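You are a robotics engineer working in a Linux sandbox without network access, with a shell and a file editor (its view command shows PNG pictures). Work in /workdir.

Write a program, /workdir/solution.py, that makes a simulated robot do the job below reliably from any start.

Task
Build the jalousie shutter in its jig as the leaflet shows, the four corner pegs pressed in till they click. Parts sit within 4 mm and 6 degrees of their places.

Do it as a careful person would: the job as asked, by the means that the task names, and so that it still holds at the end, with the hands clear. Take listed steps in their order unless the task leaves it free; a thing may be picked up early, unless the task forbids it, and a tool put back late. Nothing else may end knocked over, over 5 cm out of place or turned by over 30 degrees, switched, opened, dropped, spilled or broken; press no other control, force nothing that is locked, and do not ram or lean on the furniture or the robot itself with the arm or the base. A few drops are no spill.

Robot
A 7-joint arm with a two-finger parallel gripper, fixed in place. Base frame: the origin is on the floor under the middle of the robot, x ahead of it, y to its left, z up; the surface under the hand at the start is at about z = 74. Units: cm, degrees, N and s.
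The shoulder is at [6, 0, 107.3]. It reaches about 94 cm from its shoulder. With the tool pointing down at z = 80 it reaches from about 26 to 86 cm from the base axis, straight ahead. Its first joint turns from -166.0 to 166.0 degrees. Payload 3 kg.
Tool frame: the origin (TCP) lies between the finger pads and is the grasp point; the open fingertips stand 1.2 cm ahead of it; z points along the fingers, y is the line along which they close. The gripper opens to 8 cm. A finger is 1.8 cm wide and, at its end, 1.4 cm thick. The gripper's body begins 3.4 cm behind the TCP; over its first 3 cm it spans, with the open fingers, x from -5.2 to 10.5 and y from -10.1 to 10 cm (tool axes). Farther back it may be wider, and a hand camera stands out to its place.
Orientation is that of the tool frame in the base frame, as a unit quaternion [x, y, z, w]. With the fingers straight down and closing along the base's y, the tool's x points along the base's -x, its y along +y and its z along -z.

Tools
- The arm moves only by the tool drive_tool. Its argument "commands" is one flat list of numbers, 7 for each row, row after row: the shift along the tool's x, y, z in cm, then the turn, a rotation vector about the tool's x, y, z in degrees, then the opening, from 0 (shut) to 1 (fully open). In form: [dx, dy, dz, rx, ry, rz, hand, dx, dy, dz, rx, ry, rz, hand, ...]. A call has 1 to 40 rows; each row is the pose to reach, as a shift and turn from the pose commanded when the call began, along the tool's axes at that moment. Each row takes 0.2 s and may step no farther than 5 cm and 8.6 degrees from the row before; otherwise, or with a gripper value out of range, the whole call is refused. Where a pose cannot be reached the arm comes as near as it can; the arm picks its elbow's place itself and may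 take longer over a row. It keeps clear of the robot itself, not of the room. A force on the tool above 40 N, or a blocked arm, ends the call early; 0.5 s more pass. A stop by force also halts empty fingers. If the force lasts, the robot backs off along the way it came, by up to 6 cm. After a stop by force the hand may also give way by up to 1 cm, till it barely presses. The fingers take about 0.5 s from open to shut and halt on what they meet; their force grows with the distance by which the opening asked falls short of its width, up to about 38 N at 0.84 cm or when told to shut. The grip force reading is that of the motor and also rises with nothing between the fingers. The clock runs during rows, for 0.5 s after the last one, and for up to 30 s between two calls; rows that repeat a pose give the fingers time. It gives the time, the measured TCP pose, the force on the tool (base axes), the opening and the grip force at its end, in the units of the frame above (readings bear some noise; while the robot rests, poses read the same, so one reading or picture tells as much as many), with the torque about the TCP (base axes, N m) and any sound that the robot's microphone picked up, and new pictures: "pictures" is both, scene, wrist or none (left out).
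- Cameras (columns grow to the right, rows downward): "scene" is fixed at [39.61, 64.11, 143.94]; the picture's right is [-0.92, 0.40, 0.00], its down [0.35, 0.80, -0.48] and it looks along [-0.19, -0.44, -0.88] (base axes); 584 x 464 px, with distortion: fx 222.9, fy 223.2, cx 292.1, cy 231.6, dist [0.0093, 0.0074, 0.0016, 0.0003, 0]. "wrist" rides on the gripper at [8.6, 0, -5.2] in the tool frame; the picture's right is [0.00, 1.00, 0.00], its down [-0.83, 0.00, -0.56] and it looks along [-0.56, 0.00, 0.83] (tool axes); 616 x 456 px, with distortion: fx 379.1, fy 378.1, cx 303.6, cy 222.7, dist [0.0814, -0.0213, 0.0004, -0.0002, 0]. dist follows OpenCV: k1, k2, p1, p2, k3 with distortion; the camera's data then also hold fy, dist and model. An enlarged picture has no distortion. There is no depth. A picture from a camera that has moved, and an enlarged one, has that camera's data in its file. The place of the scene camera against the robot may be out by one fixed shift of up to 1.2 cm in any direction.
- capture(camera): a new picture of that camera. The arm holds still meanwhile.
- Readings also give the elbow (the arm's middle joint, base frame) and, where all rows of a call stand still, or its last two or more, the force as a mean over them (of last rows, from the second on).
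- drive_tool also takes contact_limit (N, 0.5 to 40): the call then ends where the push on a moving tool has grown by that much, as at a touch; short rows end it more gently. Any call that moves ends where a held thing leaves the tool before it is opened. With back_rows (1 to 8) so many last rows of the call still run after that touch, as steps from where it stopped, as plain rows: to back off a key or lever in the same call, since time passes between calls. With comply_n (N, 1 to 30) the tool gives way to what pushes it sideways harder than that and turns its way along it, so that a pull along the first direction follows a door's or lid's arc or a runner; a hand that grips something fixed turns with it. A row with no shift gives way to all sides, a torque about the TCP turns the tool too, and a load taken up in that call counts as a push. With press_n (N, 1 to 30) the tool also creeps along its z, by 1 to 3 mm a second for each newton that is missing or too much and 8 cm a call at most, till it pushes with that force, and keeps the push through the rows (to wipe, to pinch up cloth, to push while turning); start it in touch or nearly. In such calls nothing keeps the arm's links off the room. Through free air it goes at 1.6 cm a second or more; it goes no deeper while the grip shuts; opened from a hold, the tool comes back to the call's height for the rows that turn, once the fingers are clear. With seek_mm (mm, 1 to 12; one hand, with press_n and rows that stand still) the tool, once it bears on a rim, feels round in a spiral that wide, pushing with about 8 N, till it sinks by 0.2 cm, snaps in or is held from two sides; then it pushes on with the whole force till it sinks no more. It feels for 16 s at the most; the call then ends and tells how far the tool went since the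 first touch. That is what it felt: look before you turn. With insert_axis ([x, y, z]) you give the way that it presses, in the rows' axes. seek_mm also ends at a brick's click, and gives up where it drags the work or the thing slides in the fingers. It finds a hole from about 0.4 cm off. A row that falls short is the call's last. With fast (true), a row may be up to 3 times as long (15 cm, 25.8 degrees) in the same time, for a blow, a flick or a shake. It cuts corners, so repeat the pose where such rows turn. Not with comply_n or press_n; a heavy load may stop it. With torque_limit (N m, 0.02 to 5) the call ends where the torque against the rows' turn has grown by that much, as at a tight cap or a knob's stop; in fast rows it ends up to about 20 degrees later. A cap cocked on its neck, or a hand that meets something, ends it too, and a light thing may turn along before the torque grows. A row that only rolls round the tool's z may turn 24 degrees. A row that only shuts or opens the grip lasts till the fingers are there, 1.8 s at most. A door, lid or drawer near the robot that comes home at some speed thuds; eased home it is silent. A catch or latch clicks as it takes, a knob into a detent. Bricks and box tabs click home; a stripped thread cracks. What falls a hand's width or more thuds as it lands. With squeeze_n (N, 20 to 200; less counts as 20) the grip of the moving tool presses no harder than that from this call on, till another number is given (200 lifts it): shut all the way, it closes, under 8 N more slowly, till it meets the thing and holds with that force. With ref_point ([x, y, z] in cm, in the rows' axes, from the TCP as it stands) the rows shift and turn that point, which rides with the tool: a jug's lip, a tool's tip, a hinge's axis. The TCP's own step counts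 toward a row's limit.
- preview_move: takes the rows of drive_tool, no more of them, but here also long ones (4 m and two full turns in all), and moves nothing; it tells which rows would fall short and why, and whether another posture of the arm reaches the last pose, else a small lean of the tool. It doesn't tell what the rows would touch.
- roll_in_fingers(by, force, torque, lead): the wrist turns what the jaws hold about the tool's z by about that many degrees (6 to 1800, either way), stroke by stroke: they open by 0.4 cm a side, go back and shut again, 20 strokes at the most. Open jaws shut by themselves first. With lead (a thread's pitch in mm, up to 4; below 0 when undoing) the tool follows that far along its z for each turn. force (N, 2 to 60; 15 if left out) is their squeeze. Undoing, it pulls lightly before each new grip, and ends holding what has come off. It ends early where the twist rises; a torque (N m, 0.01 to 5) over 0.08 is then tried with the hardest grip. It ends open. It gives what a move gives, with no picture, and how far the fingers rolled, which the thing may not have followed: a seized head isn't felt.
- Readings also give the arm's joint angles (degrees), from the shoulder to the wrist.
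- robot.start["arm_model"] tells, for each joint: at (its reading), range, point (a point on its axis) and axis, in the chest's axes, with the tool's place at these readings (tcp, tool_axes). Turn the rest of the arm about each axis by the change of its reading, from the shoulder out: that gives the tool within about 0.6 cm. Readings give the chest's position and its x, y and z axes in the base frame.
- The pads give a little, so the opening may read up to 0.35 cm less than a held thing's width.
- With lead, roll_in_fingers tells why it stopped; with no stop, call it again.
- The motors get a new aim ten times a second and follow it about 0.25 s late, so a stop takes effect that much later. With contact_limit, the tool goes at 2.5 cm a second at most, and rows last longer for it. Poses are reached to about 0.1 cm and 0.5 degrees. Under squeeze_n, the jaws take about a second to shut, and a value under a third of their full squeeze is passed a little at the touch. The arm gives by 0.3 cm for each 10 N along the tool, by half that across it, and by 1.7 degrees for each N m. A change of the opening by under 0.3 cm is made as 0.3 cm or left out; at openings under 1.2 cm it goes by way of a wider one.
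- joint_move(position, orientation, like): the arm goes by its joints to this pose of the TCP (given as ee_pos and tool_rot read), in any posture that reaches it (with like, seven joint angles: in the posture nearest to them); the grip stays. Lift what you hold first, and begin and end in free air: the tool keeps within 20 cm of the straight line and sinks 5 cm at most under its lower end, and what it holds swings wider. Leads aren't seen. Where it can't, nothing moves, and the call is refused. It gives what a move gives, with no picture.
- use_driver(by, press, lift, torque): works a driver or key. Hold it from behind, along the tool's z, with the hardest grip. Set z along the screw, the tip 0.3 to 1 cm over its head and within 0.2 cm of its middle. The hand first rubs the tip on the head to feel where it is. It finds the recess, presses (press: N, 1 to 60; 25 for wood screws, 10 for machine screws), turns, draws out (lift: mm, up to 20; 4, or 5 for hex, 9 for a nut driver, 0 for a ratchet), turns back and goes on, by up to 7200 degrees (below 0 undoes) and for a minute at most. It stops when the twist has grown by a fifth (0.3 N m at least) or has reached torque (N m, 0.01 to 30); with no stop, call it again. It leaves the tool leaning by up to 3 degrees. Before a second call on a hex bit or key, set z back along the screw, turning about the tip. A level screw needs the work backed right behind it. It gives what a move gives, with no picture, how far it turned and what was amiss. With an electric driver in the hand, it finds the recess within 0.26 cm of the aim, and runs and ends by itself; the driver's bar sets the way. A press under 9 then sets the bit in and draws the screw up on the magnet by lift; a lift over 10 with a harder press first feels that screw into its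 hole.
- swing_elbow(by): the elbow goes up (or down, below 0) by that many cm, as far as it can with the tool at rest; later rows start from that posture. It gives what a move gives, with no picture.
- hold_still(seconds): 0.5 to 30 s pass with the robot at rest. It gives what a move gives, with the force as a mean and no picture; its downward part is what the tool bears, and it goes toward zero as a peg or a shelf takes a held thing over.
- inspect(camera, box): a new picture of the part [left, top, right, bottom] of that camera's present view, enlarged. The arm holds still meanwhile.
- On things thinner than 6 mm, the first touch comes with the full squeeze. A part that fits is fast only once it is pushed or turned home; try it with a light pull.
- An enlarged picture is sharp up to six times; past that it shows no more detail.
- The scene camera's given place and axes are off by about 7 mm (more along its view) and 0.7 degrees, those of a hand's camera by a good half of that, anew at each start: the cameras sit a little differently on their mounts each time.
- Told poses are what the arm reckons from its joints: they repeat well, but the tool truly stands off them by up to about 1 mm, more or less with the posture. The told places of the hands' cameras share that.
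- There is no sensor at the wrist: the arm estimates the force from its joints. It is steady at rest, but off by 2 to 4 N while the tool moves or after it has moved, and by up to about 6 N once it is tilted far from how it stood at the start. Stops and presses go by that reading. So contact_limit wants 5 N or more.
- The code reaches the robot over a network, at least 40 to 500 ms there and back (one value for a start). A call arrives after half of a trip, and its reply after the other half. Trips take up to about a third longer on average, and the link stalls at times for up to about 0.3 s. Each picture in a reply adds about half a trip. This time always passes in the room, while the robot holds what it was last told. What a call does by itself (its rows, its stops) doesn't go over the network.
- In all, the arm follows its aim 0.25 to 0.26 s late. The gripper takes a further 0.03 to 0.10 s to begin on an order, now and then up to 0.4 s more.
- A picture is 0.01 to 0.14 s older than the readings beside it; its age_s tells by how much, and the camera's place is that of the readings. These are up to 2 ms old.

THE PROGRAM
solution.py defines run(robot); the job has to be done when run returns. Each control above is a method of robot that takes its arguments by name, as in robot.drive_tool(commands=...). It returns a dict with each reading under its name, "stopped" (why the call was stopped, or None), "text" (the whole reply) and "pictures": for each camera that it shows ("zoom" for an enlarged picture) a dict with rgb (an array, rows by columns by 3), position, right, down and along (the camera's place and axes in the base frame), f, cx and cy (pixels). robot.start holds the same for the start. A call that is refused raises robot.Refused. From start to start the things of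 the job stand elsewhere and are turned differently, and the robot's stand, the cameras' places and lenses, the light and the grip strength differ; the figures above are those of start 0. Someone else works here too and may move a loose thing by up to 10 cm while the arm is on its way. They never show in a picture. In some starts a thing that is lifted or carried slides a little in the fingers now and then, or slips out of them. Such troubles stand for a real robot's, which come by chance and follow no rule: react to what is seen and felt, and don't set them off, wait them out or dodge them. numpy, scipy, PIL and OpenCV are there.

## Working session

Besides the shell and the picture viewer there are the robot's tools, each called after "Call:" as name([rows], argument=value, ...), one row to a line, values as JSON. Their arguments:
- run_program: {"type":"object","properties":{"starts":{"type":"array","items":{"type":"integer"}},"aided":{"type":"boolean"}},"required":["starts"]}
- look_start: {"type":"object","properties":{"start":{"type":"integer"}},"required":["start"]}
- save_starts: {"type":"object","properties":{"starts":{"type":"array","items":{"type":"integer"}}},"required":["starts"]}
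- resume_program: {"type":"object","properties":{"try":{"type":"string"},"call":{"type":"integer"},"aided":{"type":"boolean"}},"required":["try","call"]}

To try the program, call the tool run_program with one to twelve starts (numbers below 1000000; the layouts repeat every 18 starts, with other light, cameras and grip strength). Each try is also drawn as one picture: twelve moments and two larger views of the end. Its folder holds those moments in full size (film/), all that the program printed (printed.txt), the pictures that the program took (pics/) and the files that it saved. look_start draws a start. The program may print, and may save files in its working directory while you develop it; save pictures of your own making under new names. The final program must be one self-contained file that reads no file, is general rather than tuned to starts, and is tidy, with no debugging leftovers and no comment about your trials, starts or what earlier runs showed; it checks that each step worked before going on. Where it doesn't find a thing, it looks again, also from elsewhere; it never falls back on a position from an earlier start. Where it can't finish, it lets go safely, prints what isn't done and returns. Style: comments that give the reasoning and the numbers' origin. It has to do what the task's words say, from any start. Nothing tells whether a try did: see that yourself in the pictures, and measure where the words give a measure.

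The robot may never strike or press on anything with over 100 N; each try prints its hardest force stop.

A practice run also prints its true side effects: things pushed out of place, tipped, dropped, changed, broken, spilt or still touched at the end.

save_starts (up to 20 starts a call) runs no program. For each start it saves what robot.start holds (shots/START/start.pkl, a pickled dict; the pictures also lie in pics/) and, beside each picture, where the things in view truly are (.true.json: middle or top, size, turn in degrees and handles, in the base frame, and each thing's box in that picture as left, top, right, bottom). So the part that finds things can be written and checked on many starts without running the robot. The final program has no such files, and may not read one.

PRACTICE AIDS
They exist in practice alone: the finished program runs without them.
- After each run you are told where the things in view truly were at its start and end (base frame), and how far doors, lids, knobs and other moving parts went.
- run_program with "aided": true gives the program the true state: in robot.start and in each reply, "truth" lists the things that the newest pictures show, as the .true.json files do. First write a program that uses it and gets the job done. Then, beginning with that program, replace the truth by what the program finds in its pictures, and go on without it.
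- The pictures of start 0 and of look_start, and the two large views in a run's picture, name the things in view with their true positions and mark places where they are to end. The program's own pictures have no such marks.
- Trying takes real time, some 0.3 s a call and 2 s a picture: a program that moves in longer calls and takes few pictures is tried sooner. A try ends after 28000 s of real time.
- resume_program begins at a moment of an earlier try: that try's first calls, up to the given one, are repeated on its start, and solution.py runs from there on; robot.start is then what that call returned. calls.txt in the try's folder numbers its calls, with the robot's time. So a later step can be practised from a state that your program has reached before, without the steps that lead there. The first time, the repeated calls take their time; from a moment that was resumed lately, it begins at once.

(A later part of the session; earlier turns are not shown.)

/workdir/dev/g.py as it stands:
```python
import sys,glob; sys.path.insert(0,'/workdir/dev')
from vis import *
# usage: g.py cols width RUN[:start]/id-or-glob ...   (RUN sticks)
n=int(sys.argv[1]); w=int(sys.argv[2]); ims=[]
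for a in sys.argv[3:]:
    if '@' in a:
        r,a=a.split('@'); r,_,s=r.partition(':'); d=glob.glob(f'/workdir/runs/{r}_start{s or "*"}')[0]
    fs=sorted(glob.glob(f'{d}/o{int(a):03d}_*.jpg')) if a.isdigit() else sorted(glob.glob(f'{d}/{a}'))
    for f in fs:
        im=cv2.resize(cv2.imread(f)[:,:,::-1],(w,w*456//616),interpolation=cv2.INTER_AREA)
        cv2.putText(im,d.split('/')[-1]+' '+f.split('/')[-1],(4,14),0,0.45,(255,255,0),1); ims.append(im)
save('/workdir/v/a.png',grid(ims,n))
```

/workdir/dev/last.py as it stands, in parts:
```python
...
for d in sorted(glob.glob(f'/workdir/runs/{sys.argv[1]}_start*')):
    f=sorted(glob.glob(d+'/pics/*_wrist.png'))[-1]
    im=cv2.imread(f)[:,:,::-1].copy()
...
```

View /workdir/v/a.png

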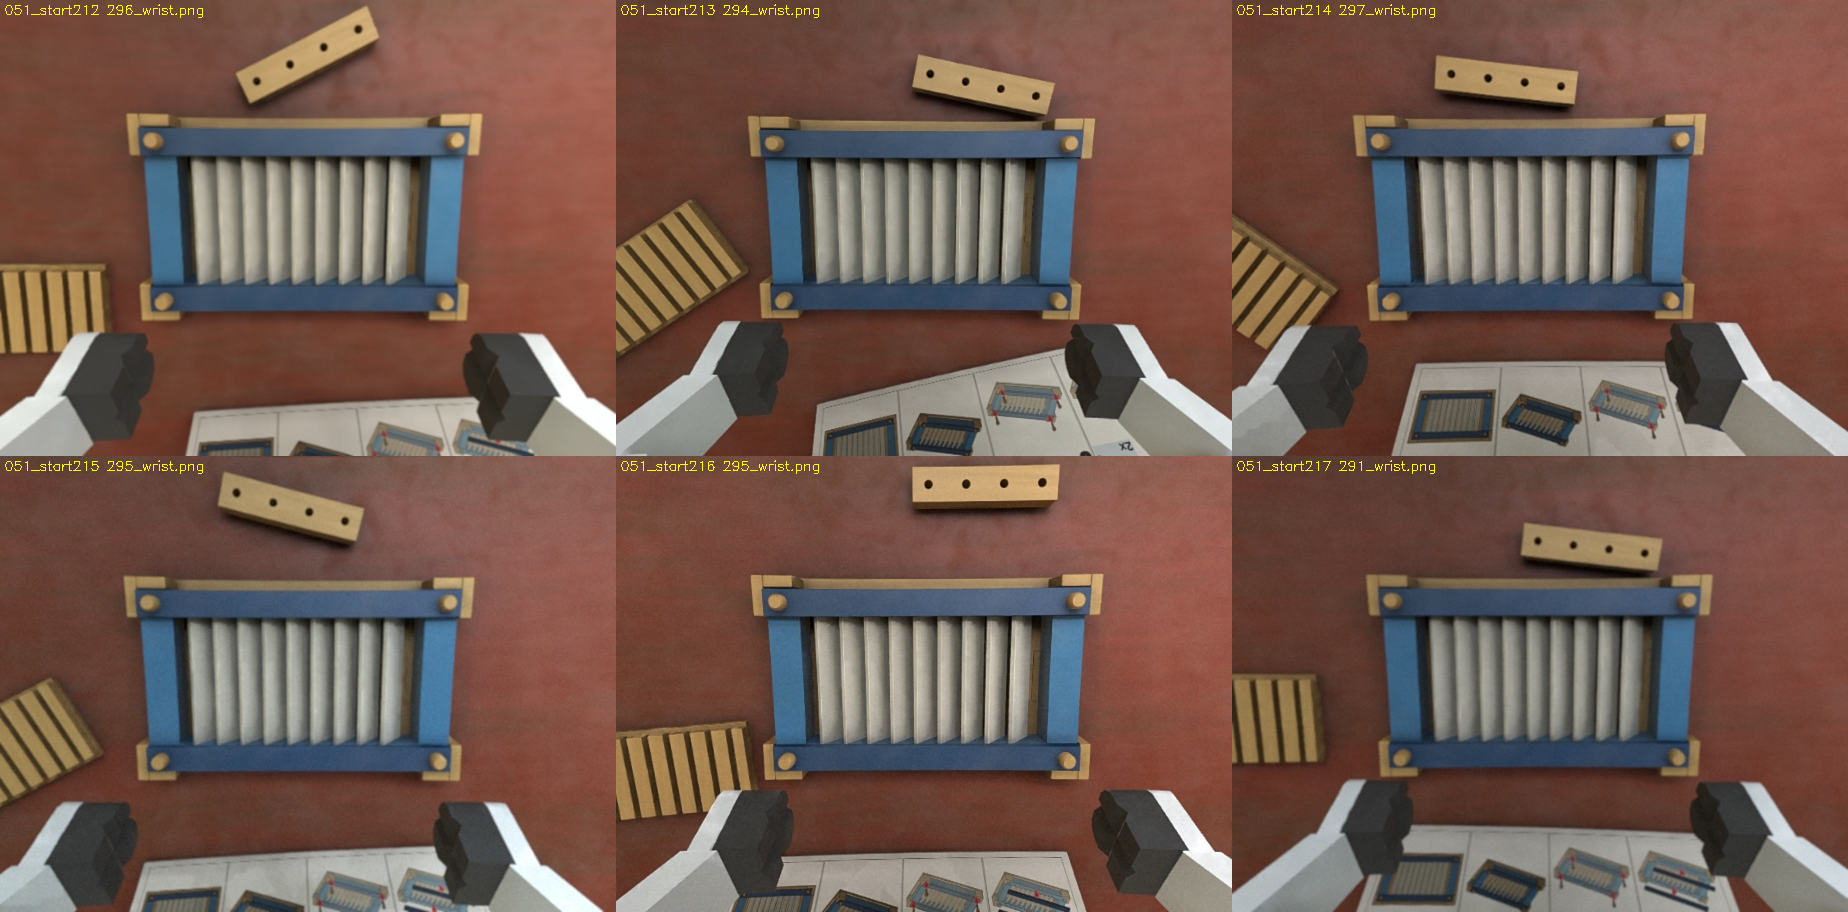

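```bash
cd /workdir && sed -n 1,40p solution.py; echo ...; sed -n 1715,1866p solution.py
```

```text
"""Builds the jalousie shutter: rails, stiles, slats, cover strips, corner pegs.

Everything is found by laying wire models of the parts over the hand camera's pictures. The jig
leaves about 1 mm of play, so the camera's mount is calibrated on the jig first, and before each
placing the held part and the jig are measured in one and the same picture.

Units are cm, degrees and N. Poses are 4 x 4 matrices. The jig's frame has its origin in the middle
of the plate's top, x along the long side to the robot's right and y away from the robot. A part's
frame has its origin in the part's middle, x along it and z up.
"""
import contextlib
import itertools

import cv2
import numpy as np
from numpy.linalg import inv, norm
from scipy.spatial import ConvexHull
from scipy.spatial.transform import Rotation


# ---------------------------------------------------------------------------------------------
# Poses
# ---------------------------------------------------------------------------------------------

def shift(x=0.0, y=0.0, z=0.0):
    pose = np.eye(4)
    pose[:3, 3] = x, y, z
    return pose


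def turn(x=0.0, y=0.0, z=0.0):
    pose = np.eye(4)
    pose[:3, :3] = Rotation.from_rotvec([x, y, z], degrees=True).as_matrix()
    return pose


def from_six(six):
    """The pose for a shift and a rotation vector, or the poses for rows of them."""
    six = np.array(six, float)
    poses = np.tile(np.eye(4), (*six.shape[:-1], 1, 1))
...
            arm.asked = 0.0
            arm.travel(shift(*((tops[:, 2].max() - 1.0) * home[:3, 2])) @ goal, bench.top + 2.3)
            arm.withdraw(3.0)
        raise Mishap('the slat does not lie in its slots')

    # -- Pegs ------------------------------------------------------------------------------

    def press_peg(self):
        """Stands a peg in the next corner's hole and presses it home."""
        arm, bench, hands = self.arm, self.bench, self.hands
        seat, jig = self.open_seats(PEG)[0], bench.jig.pose
        strip = min(bench.placed(STRIP.name), key=lambda thing: thing.distance([(jig @ seat)[:3, 3]])[0])
        # The peg slides in freely till it is 2.3 out. That far it is brought in the fingers.
        place = self.fetch(PEG, lambda shape: [raised(seat, 2.25) @ turn(z=yaw) for yaw in range(0, 360, 45)])
        hands.carry(place)
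        for _ in range(3):
            view = hands.line_up(at_height(place, seat[2, 3] + SHANK + 0.6))
            strip.pose = refine([view], STRIP, strip.pose, [0.05, 0.05, 0.01, 0.01, 0.01, 0.2],
                                bench.besides(strip) + [Thing(PEG, view.tool @ arm.load.pose)], CLOSE_FIT)
            holes = apply(inv(jig) @ strip.pose, [(-HOLE_X, 0, 0), (HOLE_X, 0, 0)])
            place[:2, 3] = min(holes, key=lambda hole: norm(hole - seat[:3, 3]))[:2]
            goal = hands.tool_for(place)
            arm.move(raised(goal, SHANK - 2.25 + 0.35), exact=True)
            short = arm.feel(goal, 10)
            # On the strip its tip stands 2.15 short, on the rim of the stile's hole 1.15.
            if short > 1.6:
                arm.press([arm.aim] * 8, 10, seek_mm=4)
            if (arm.pose - goal)[2, 3] > 0.8:
                arm.wiggle(goal, 0.2, 10)
            # A peg that has hit the rim may have been pushed up between the pads, so its own place counts.
            _, seen = hands.measure(0.3)
            if seen[2, 3] < place[2, 3] + 1.2:
                break
            arm.move(raised(arm.aim, 2.5), step=1.5, picture=True)
            hands.measure(1.0)
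        else:
            raise Mishap('the peg does not go into its hole')
        arm.set_opening(2.6)
        arm.move(raised(arm.aim, 4.5), step=1.5)
        self.seat_peg(at_height(place, seat[2, 3]))

    def seat_peg(self, seat):
        """Presses the peg that stands in this hole with the shut fingertips till it clicks."""
        arm, bench, home = self.arm, self.bench, self.bench.jig.pose @ seat
        heading = tilt_and_heading(inv(bench.jig.pose) @ arm.aim)[1]
        for _ in range(3):
            goal = self.hands.told @ self.hands.poke(apply(seat, 2.9 * Z), (heading, heading + 90, heading - 90))
            out = self.hands.touch(raised(goal, -0.2), SHANK + 0.2) - 0.2
            clicked = 'snap' in arm.reply['text']
            # Push fits take 6 to 30 N. A peg that stays out may also stand on the rim of the rail's hole.
            for force, radius in ((22, 0.0), (26, 0.15), (30, 0.3)):
                if out > -0.1 and not clicked:
                    arm.wiggle(goal, radius, force)
                    clicked = 'snap' in arm.reply['text']
            arm.move(raised(arm.pose, 3), step=1.5)
            view = self.inspect(PEG, seat, 18, [10, 0, 20])
            pose = refine([view], PEG, home, [0.05, 0.05, 0.5, 0.1, 0.1, 0.1], bench.fixed)
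            if clicked or (quality(view, PEG, pose, bench.fixed) > SURE and offset(home, pose)[2] < 0.15):
                bench.built.append(Thing(PEG, home))
                return
        raise Mishap('the peg does not click home')

    # -- The leaflet's steps ---------------------------------------------------------------

    def recover(self, kind):
        """After a mishap: empties the hand, and finds out where the parts of this kind have got to."""
        bench = self.bench
        self.arm.straighten(bench.top)
        if self.arm.load:
            self.hands.put_back()
        bench.seek(kind)
        # A part that turns out to be in a seat, or well on its way into one, stays there.
        for part, seat in itertools.product(bench.known(kind.name), self.open_seats(kind)):
            place = inv(bench.jig.pose @ seat) @ part.pose
            foot = apply(place, -part.shape.size[2] / 2 * Z)
            if kind in HOLDERS and norm(foot[:2]) < 0.5 and foot[2] < 1.2 and place[2, 2] > 0.9:
                bench.lose(part)
                (self.seat_slat if kind is SLAT else self.seat_peg)(seat)
            elif kind not in HOLDERS and not part.roll() and seated(part.shape, place, np.eye(4)):
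                bench.loose.remove(part)
                bench.built.append(part)

    def fit_all(self, kind):
        """Fits all parts of this kind, and tells whether it could."""
        mishaps, troubled = 0, False
        while self.open_seats(kind) and mishaps <= SPARE_TRIES:
            try:
                if troubled:
                    self.recover(kind)
                elif kind is SLAT:
                    self.slide_slat()
                elif kind is PEG:
                    self.press_peg()
                else:
                    self.lay(kind)
                self.arm.let_go, troubled = None, False
            except Mishap as mishap:
                print(f'Looking again, as {mishap}.')
                mishaps, troubled = mishaps + 1, True
        return not self.open_seats(kind)

    def build(self):
        for spare in (2, 1, 0):
            try:
                self.bench.explore()
                break
            except Mishap:
                if not spare:
                    raise
        for kind in (RAIL, STILE, SLAT, STRIP, PEG):
            if not self.fit_all(kind):
                raise Mishap(f'the tries for the {kind.name}s are used up')

    def leave(self):
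        """Sets down what is still held, takes the hand clear, and gives what the last look shows undone."""
        arm, bench = self.arm, self.bench
        undone = [f'{count - len(bench.placed(kind.name))} {kind.name}(s) not fitted'
                  for kind, count in KIT.items() if len(bench.placed(kind.name)) < count]
        try:
            if arm.load:
                self.hands.put_back()
            if bench.built:
                # From so far up, the fingers hide none of the corners.
                view = bench.look_at((0, 0, 2), 44, [90, 270])
                register(view, bench.fixed)
                undone += [f'a {part.shape.name} not seen in its place' for part in bench.built
                           if in_sight(view, part, bench.besides(part))
                           and sharpness(view, part.shape, part.pose, bench.besides(part), 0.2) < 0.4]
            arm.travel(arm.home, bench.top + 2.3)
        except Mishap as mishap:
            undone.append(str(mishap))
            if arm.load:
                # It is let go where it stands, but not before it rests on something.
                arm.feel(at_height(arm.aim, bench.table), 6.0)
                self.hands.release(arm.reply['opening'] + 1.0)
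        return undone


def seated(shape, pose, seat):
    """Whether a long part lies in its seat; on a post or a ridge, an end would be 0.3 or more too high."""
    ends = apply(inv(seat) @ pose, [(-shape.size[0] / 2, 0, 0), (shape.size[0] / 2, 0, 0)])
    return abs(ends[:, 1:]).max() < 0.28 and abs(ends[:, 0].mean()) < 0.35


def run(robot):
    builder = Builder(robot)
    try:
        builder.build()
    except Mishap as mishap:
        print(f'Giving up, as {mishap}.')
    undone = builder.leave()
    print('Not done: ' + '; '.join(undone) + '.' if undone else 'The shutter is built and its four pegs are home.')
```

```bash
cd /workdir && for d in runs/048_* runs/04[567]_*; do echo -n "$d: "; grep -ci "snap\|click" $d/printed.txt; done; grep -i "snap\|click" runs/048_start131/printed.txt | cut -c1-220; diff <(cut -d' ' -f4- runs/049_start204/calls.txt) <(cut -d' ' -f4- runs/049_start205/calls.txt) | head -20; ls runs/049_start204/pics | grep png | tr '\n' ' ' | sed 's/_wrist.png//g'; echo; ls runs/049_start205/pics | grep png | tr '\n' ' ' | sed 's/_wrist.png//g'; grep -n "does not go into its slots" -B48 -A6 solution.py
```

```text
runs/048_start129: 0
runs/048_start131: 0
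runs/048_start133: 0
runs/048_start134: 0
runs/048_start135: 0
runs/048_start136: 0
runs/048_start137: 0
runs/045_start102: 0
runs/045_start103: 0
runs/045_start104: 1
runs/045_start106: 0
runs/045_start109: 0
runs/045_start114: 0
runs/046_start109: 0
runs/047_start104: 0
4,5d3
< drive_tool
< drive_tool
116,141d113
< joint_move
< drive_tool
< drive_tool
< drive_tool
< drive_tool
< drive_tool
< drive_tool
< drive_tool
< drive_tool
< drive_tool
< drive_tool
< drive_tool
< drive_tool
< drive_tool
< drive_tool
< drive_tool
000_scene.png 000 001 002 004 005 007 010 011 013 019 020 022 023 029 032 038 039 041 042 046 049 054 055 057 058 062 063 068 070 071 073 076 078 083 084 085 087 090 091 096 097 099 100 103 104 109 110 111 113 116 117 122 123 124 126 129 130 135 136 137 138 139 141 142 143 144 145 146 149 156 159 160 161 166 167 168 169 172 173 178 179 180 181 184 186 190 191 192 193 197 198 202 203 204 206 209 210 214 215 217 218 221 222 226 227 229 230 233 234 238 240 241 242 245 247 252 253 254 257 265 266 271 272 273 276 284 285 290 291 292 295 303 304 309 310 311 314 322 323 
000_scene.png 000 001 002 004 007 008 010 012 013 019 020 022 023 029 030 036 037 039 040 044 047 052 053 055 056 060 061 066 068 069 071 074 076 081 082 083 085 088 089 094 095 097 098 101 103 107 109 110 111 115 116 120 122 123 124 127 129 133 134 136 137 140 141 146 147 148 149 153 154 158 159 161 162 165 166 171 172 173 174 177 178 183 184 185 186 189 191 195 196 197 199 202 204 209 210 211 212 215 216 221 222 223 226 235 236 240 241 242 246 254 255 259 260 262 265 273 274 278 280 281 284 292 293 1645-            count = int(norm((end - start) / (0.5, 0.5, 0.5, 1.2))) + 1
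1646-            rows += [hands.tool_for(place(*(start + (end - start) * min(1, k / count)))) for k in range(1, count + 2)]
1647-        arm.drive(rows[:39] + rows[-1:], contact_limit=20, pictures='wrist')
1648-        for radius in (0.15, 0.3, None):
1649-            _, seen = hands.measure(0.3)
1650-            if seated(shape, seen, seat):
1651-                return True
1652-            if radius:
1653-                arm.wiggle(hands.tool_for(seat), radius, 8, pictures='wrist')
1654-        arm.move(raised(arm.aim, entry + 2.5), step=1.0, picture=True)
1655-        hands.measure(1.0)
1656-        return False
1657-
1658-    # -- Slats -----------------------------------------------------------------------------
1659-
1660-    def slide_slat(self):
1661-        """Slides a slat into the next pair of slots."""
1662-        arm, bench, hands = self.arm, self.bench, self.hands
1663-        seat = self.open_seats(SLAT)[0]
1664-
1665-        def slat_at(out, lean, aside=0.0):
1666-            return seat @ shift(0, -aside, out - 1.9) @ turn(x=lean - SLOT_LEAN) @ shift(z=1.9)
1667-
1668-        steepest = slat_at(*SLAT_RELEASES[-1])
1669-        way = inv(steepest) @ self.fetch(SLAT, lambda shape: [steepest, steepest @ turn(z=180)])
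1670-
1671-        def room(release):
1672-            tools = [hands.tool_for(slat_at(out, release[1]) @ way) for out in np.arange(release[0], 7.5, 0.3)]
1673-            least = min(clearance(tool, 2.0, bench.obstacles()) for tool in tools)
1674-            return min(0.25, least) - (not arm.reaches(tools[0]))
1675-
1676-        hands.carry(slat_at(7.5, max(SLAT_RELEASES, key=room)[1]) @ way)
1677-        for bias in (0.13, 0.2, 0.25):
1678-            out, lean = max(SLAT_RELEASES, key=room)
1679-            if room((out, lean)) < -0.3:
1680-                raise Mishap('the hand has no room to bring in the slat as it now sits in the fingers')
1681-            hands.line_up(slat_at(5.0, lean, -0.1) @ way)
1682-            # Its lower edge passes under the slots' lips, 3.65 out, with 0.1 to spare only if it rides
1683-            # on their ramps. So it is aimed into the ramps, and more so with each try.
1684-            goal = hands.tool_for(slat_at(out, lean, bias - 0.05) @ way)
1685-            arm.move(hands.tool_for(slat_at(3.9, lean, bias) @ way), goal, step=0.5, contact_limit=15, picture=True)
1686-            _, seen = hands.measure(0.3)
1687-            ends = apply(inv(seat) @ seen, [(-7.9, 0, -1.9), (7.9, 0, -1.9)])
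1688-            if ends[:, 2].max() + 1.9 < np.clip(out + 0.3, 3.0, 3.62):
1689-                break
1690-            arm.withdraw(3.0, picture=True)
1691-            hands.measure(1.0)
1692-        else:
1693:            raise Mishap('the slat does not go into its slots')
1694-        hands.release(2.0)
1695-        self.seat_slat(seat)
1696-
1697-    def seat_slat(self, seat):
1698-        """Sees that the slat which stands in these slots is at their bottom, and pushes it if not."""
1699-        arm, bench, home = self.arm, self.bench, self.bench.jig.pose @ seat
```

```bash
cd /workdir && grep -n "DBG" src/f_build* | cut -c1-200 | tail -12; tail -22 runs/048_start131/printed.txt | cut -c1-200; python3 dev/g.py 4 460 '049:204@pics/13[5-9]_wrist.png' 'pics/14[1-9]_wrist.png'
```

```text
244:            dbg('touch', out, arm.reply['force'])  #DBG
250:                    dbg('press', force, offset(goal, arm.pose), arm.reply['force'], clicked, loud=force > 22)  #DBG
254:            dbg('peg check', offset(home, pose), round(quality(view, PEG, pose, bench.fixed), 2), clicked, loud=not clicked or quality(view, PEG, pose, bench.fixed) < 0.7)  #DBG
255:            show('peg', view, bench.fixed + [Thing(PEG, pose)])  #DBG
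286:                troubled or step_begins(self, kind)  #DBG
298:                dbg('MISHAP', 't', self.arm.reply['time_s'], 'pic', _N[1], 'at', xyy(inv(self.bench.jig.pose) @ self.arm.pose), loud=True)  #DBG
305:                self.bench.explore() if not RESUME else load_state(self)  #DBG
306:                break  #DBG
328:                show('last', view, bench.fixed)  #DBG
329:                dbg('last', [round(sharpness(view, part.shape, part.pose, bench.besides(part), 0.2), 2) for part in bench.built], loud=True)  #DBG
355:    except _Stop: return  #DBG
358:    dbg('end', builder.arm.reply['time_s'], round(time.process_time()), loud=True)  #DBG
slat 3.45 26 0.03551988292273345
last [0.82, 0.95, 1.0, 0.75, 1.0, 0.98, 0.98, 0.98, 0.99, 0.98, 0.99, 1.0, 0.95, 0.97, 1.0, 0.0, 0.0, 1.0, 0.98]
The shutter is built and its four pegs are home.
end 741.8 36
```

View /workdir/v/a.png

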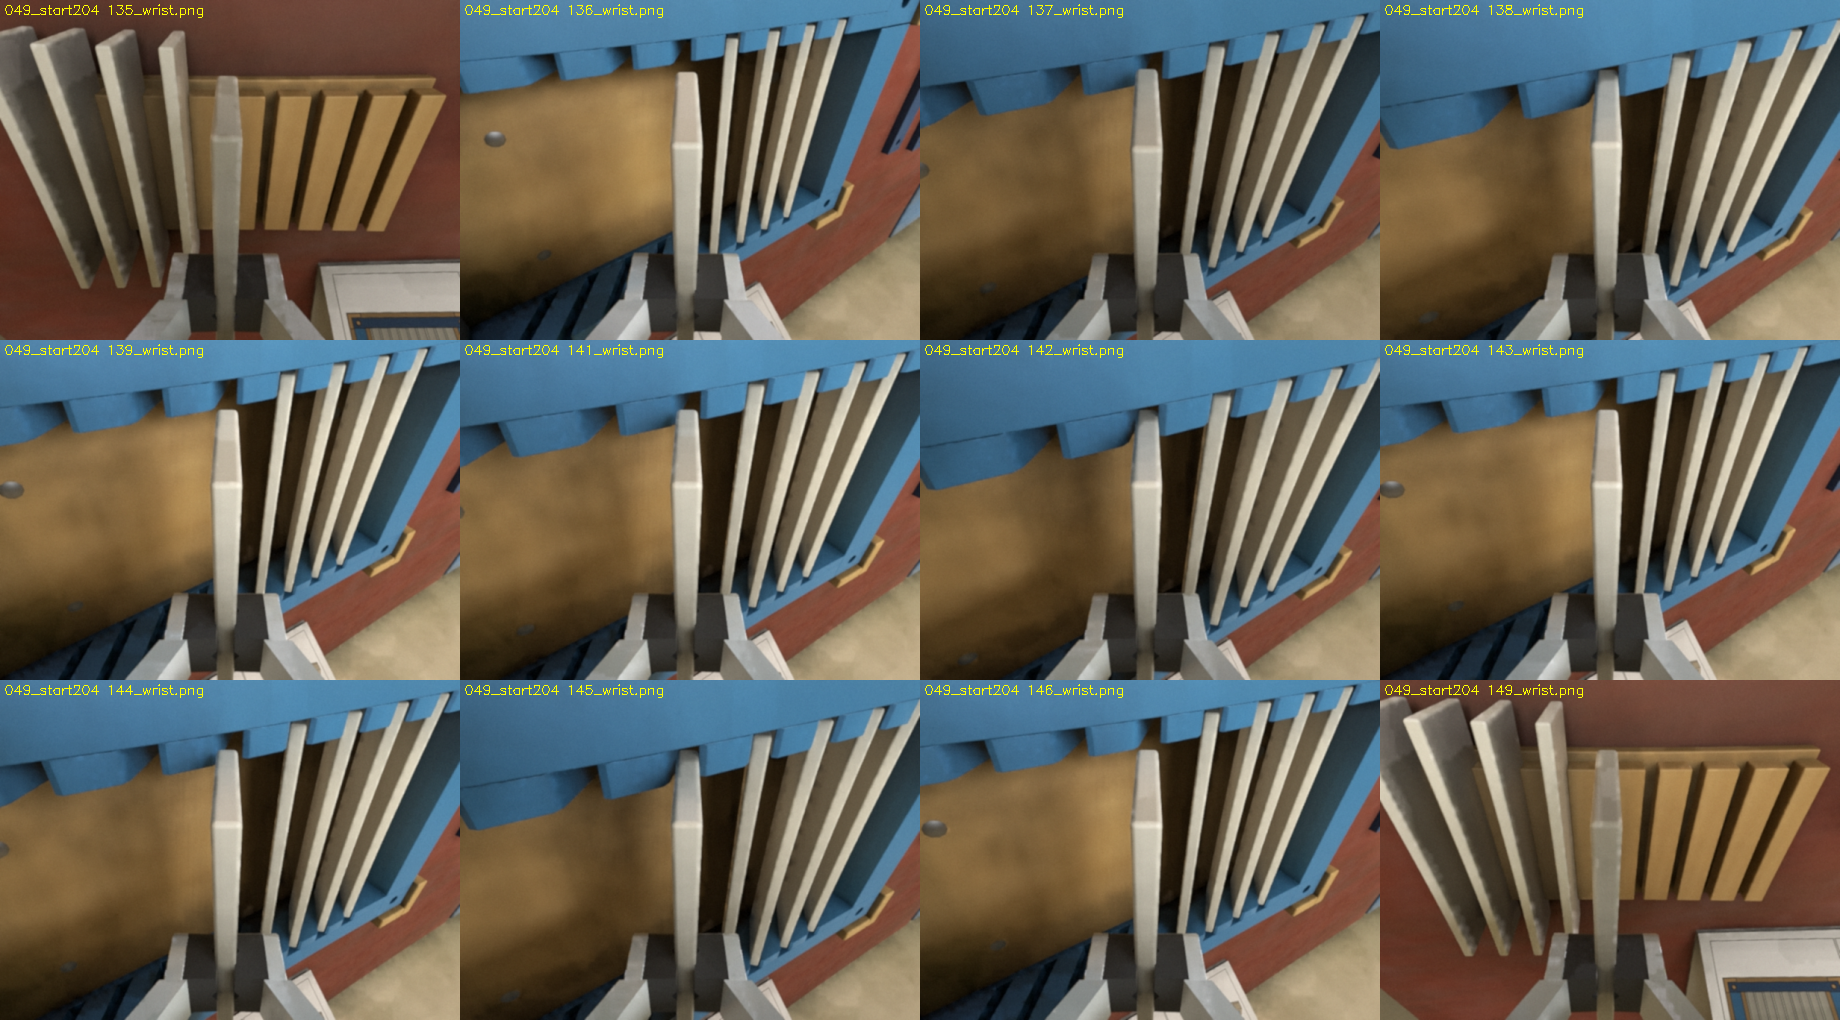

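```bash
cd /workdir && ls runs/048_start131 | grep -v jpg; for d in runs/048_*; do echo -n "$d: "; cat $d/*.txt $d/*.log 2>/dev/null | grep -a "peg check" | awk '{print $NF}' | tr '\n' ' '; echo; done
```

```text
calls.txt
film
film.png
log.txt
o001_survey.pkl
o002_survey.pkl
o003_survey.pkl
o004_survey.pkl
o005_close.pkl
o006_held.pkl
o007_held.pkl
o008_hover.pkl
o009_held.pkl
o010_hover.pkl
o011_held.pkl
o012_hover.pkl
o013_check.pkl
o014_survey.pkl
o015_survey.pkl
o016_survey.pkl
o017_close.pkl
o018_held.pkl
o019_held.pkl
o020_hover.pkl
o021_held.pkl
o022_hover.pkl
o023_held.pkl
o024_hover.pkl
o025_check.pkl
o026_close.pkl
o027_held.pkl
o028_held.pkl
o029_hover.pkl
o030_held.pkl
o031_hover.pkl
o032_held.pkl
o033_hover.pkl
o034_check.pkl
o035_close.pkl
o036_held.pkl
o037_held.pkl
o038_hover.pkl
o039_held.pkl
o040_hover.pkl
o041_held.pkl
o042_hover.pkl
o043_check.pkl
o044_close.pkl
o045_held.pkl
o046_held.pkl
o047_hover.pkl
o048_held.pkl
o049_hover.pkl
o050_held.pkl
o051_hover.pkl
o052_slat.pkl
o053_close.pkl
o054_held.pkl
o055_held.pkl
o056_hover.pkl
o057_held.pkl
o058_hover.pkl
o059_held.pkl
o060_hover.pkl
o061_slat.pkl
o062_close.pkl
o063_held.pkl
o064_held.pkl
o065_hover.pkl
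o066_held.pkl
o067_hover.pkl
o068_held.pkl
o069_hover.pkl
o070_slat.pkl
o071_close.pkl
o072_held.pkl
o073_held.pkl
o074_hover.pkl
o075_held.pkl
o076_hover.pkl
o077_held.pkl
o078_hover.pkl
o079_slat.pkl
o080_close.pkl
o081_held.pkl
o082_held.pkl
o083_hover.pkl
o084_held.pkl
o085_hover.pkl
o086_held.pkl
o087_hover.pkl
o088_slat.pkl
o089_close.pkl
o090_held.pkl
o091_held.pkl
o092_hover.pkl
o093_held.pkl
o094_hover.pkl
o095_held.pkl
o096_hover.pkl
o097_slat.pkl
o098_close.pkl
o099_held.pkl
o100_held.pkl
o101_hover.pkl
o102_held.pkl
o103_hover.pkl
o104_held.pkl
o105_hover.pkl
o106_slat.pkl
o107_close.pkl
o108_held.pkl
o109_held.pkl
o110_hover.pkl
o111_held.pkl
o112_hover.pkl
o113_held.pkl
o114_hover.pkl
o115_slat.pkl
o116_close.pkl
o117_held.pkl
o118_held.pkl
o119_hover.pkl
o120_held.pkl
o121_hover.pkl
o122_held.pkl
o123_hover.pkl
o124_slat.pkl
o125_close.pkl
o126_held.pkl
o127_held.pkl
o128_hover.pkl
o129_held.pkl
o130_hover.pkl
o131_held.pkl
o132_hover.pkl
o133_check.pkl
o134_close.pkl
o135_held.pkl
o136_held.pkl
o137_hover.pkl
o138_held.pkl
o139_hover.pkl
o140_held.pkl
o141_hover.pkl
o142_check.pkl
o143_close.pkl
o144_held.pkl
o145_held.pkl
o146_hover.pkl
o147_held.pkl
o148_hover.pkl
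o149_held.pkl
o150_hover.pkl
o151_peg.pkl
o152_close.pkl
o153_held.pkl
o154_held.pkl
o155_hover.pkl
o156_held.pkl
o157_hover.pkl
o158_held.pkl
o159_hover.pkl
o160_peg.pkl
o161_close.pkl
o162_held.pkl
o163_held.pkl
o164_hover.pkl
o165_held.pkl
o166_hover.pkl
o167_held.pkl
o168_hover.pkl
o169_peg.pkl
o170_close.pkl
o171_held.pkl
o172_held.pkl
o173_hover.pkl
o174_held.pkl
o175_hover.pkl
o176_held.pkl
o177_hover.pkl
o178_peg.pkl
o179_last.pkl
pics
printed.txt
solution.py
state00.pkl
state01.pkl
state02.pkl
state03.pkl
state04.pkl
state05.pkl
state06.pkl
state07.pkl
state08.pkl
state09.pkl
state10.pkl
state11.pkl
state12.pkl
state13.pkl
state14.pkl
state15.pkl
state16.pkl
state17.pkl
state18.pkl
runs/048_start129: True True True True 
runs/048_start131: True True True True 
runs/048_start133: True True True True 
runs/048_start134: True True True True 
runs/048_start135: True True True True 
runs/048_start136: True True True True 
runs/048_start137: True True True True 
```

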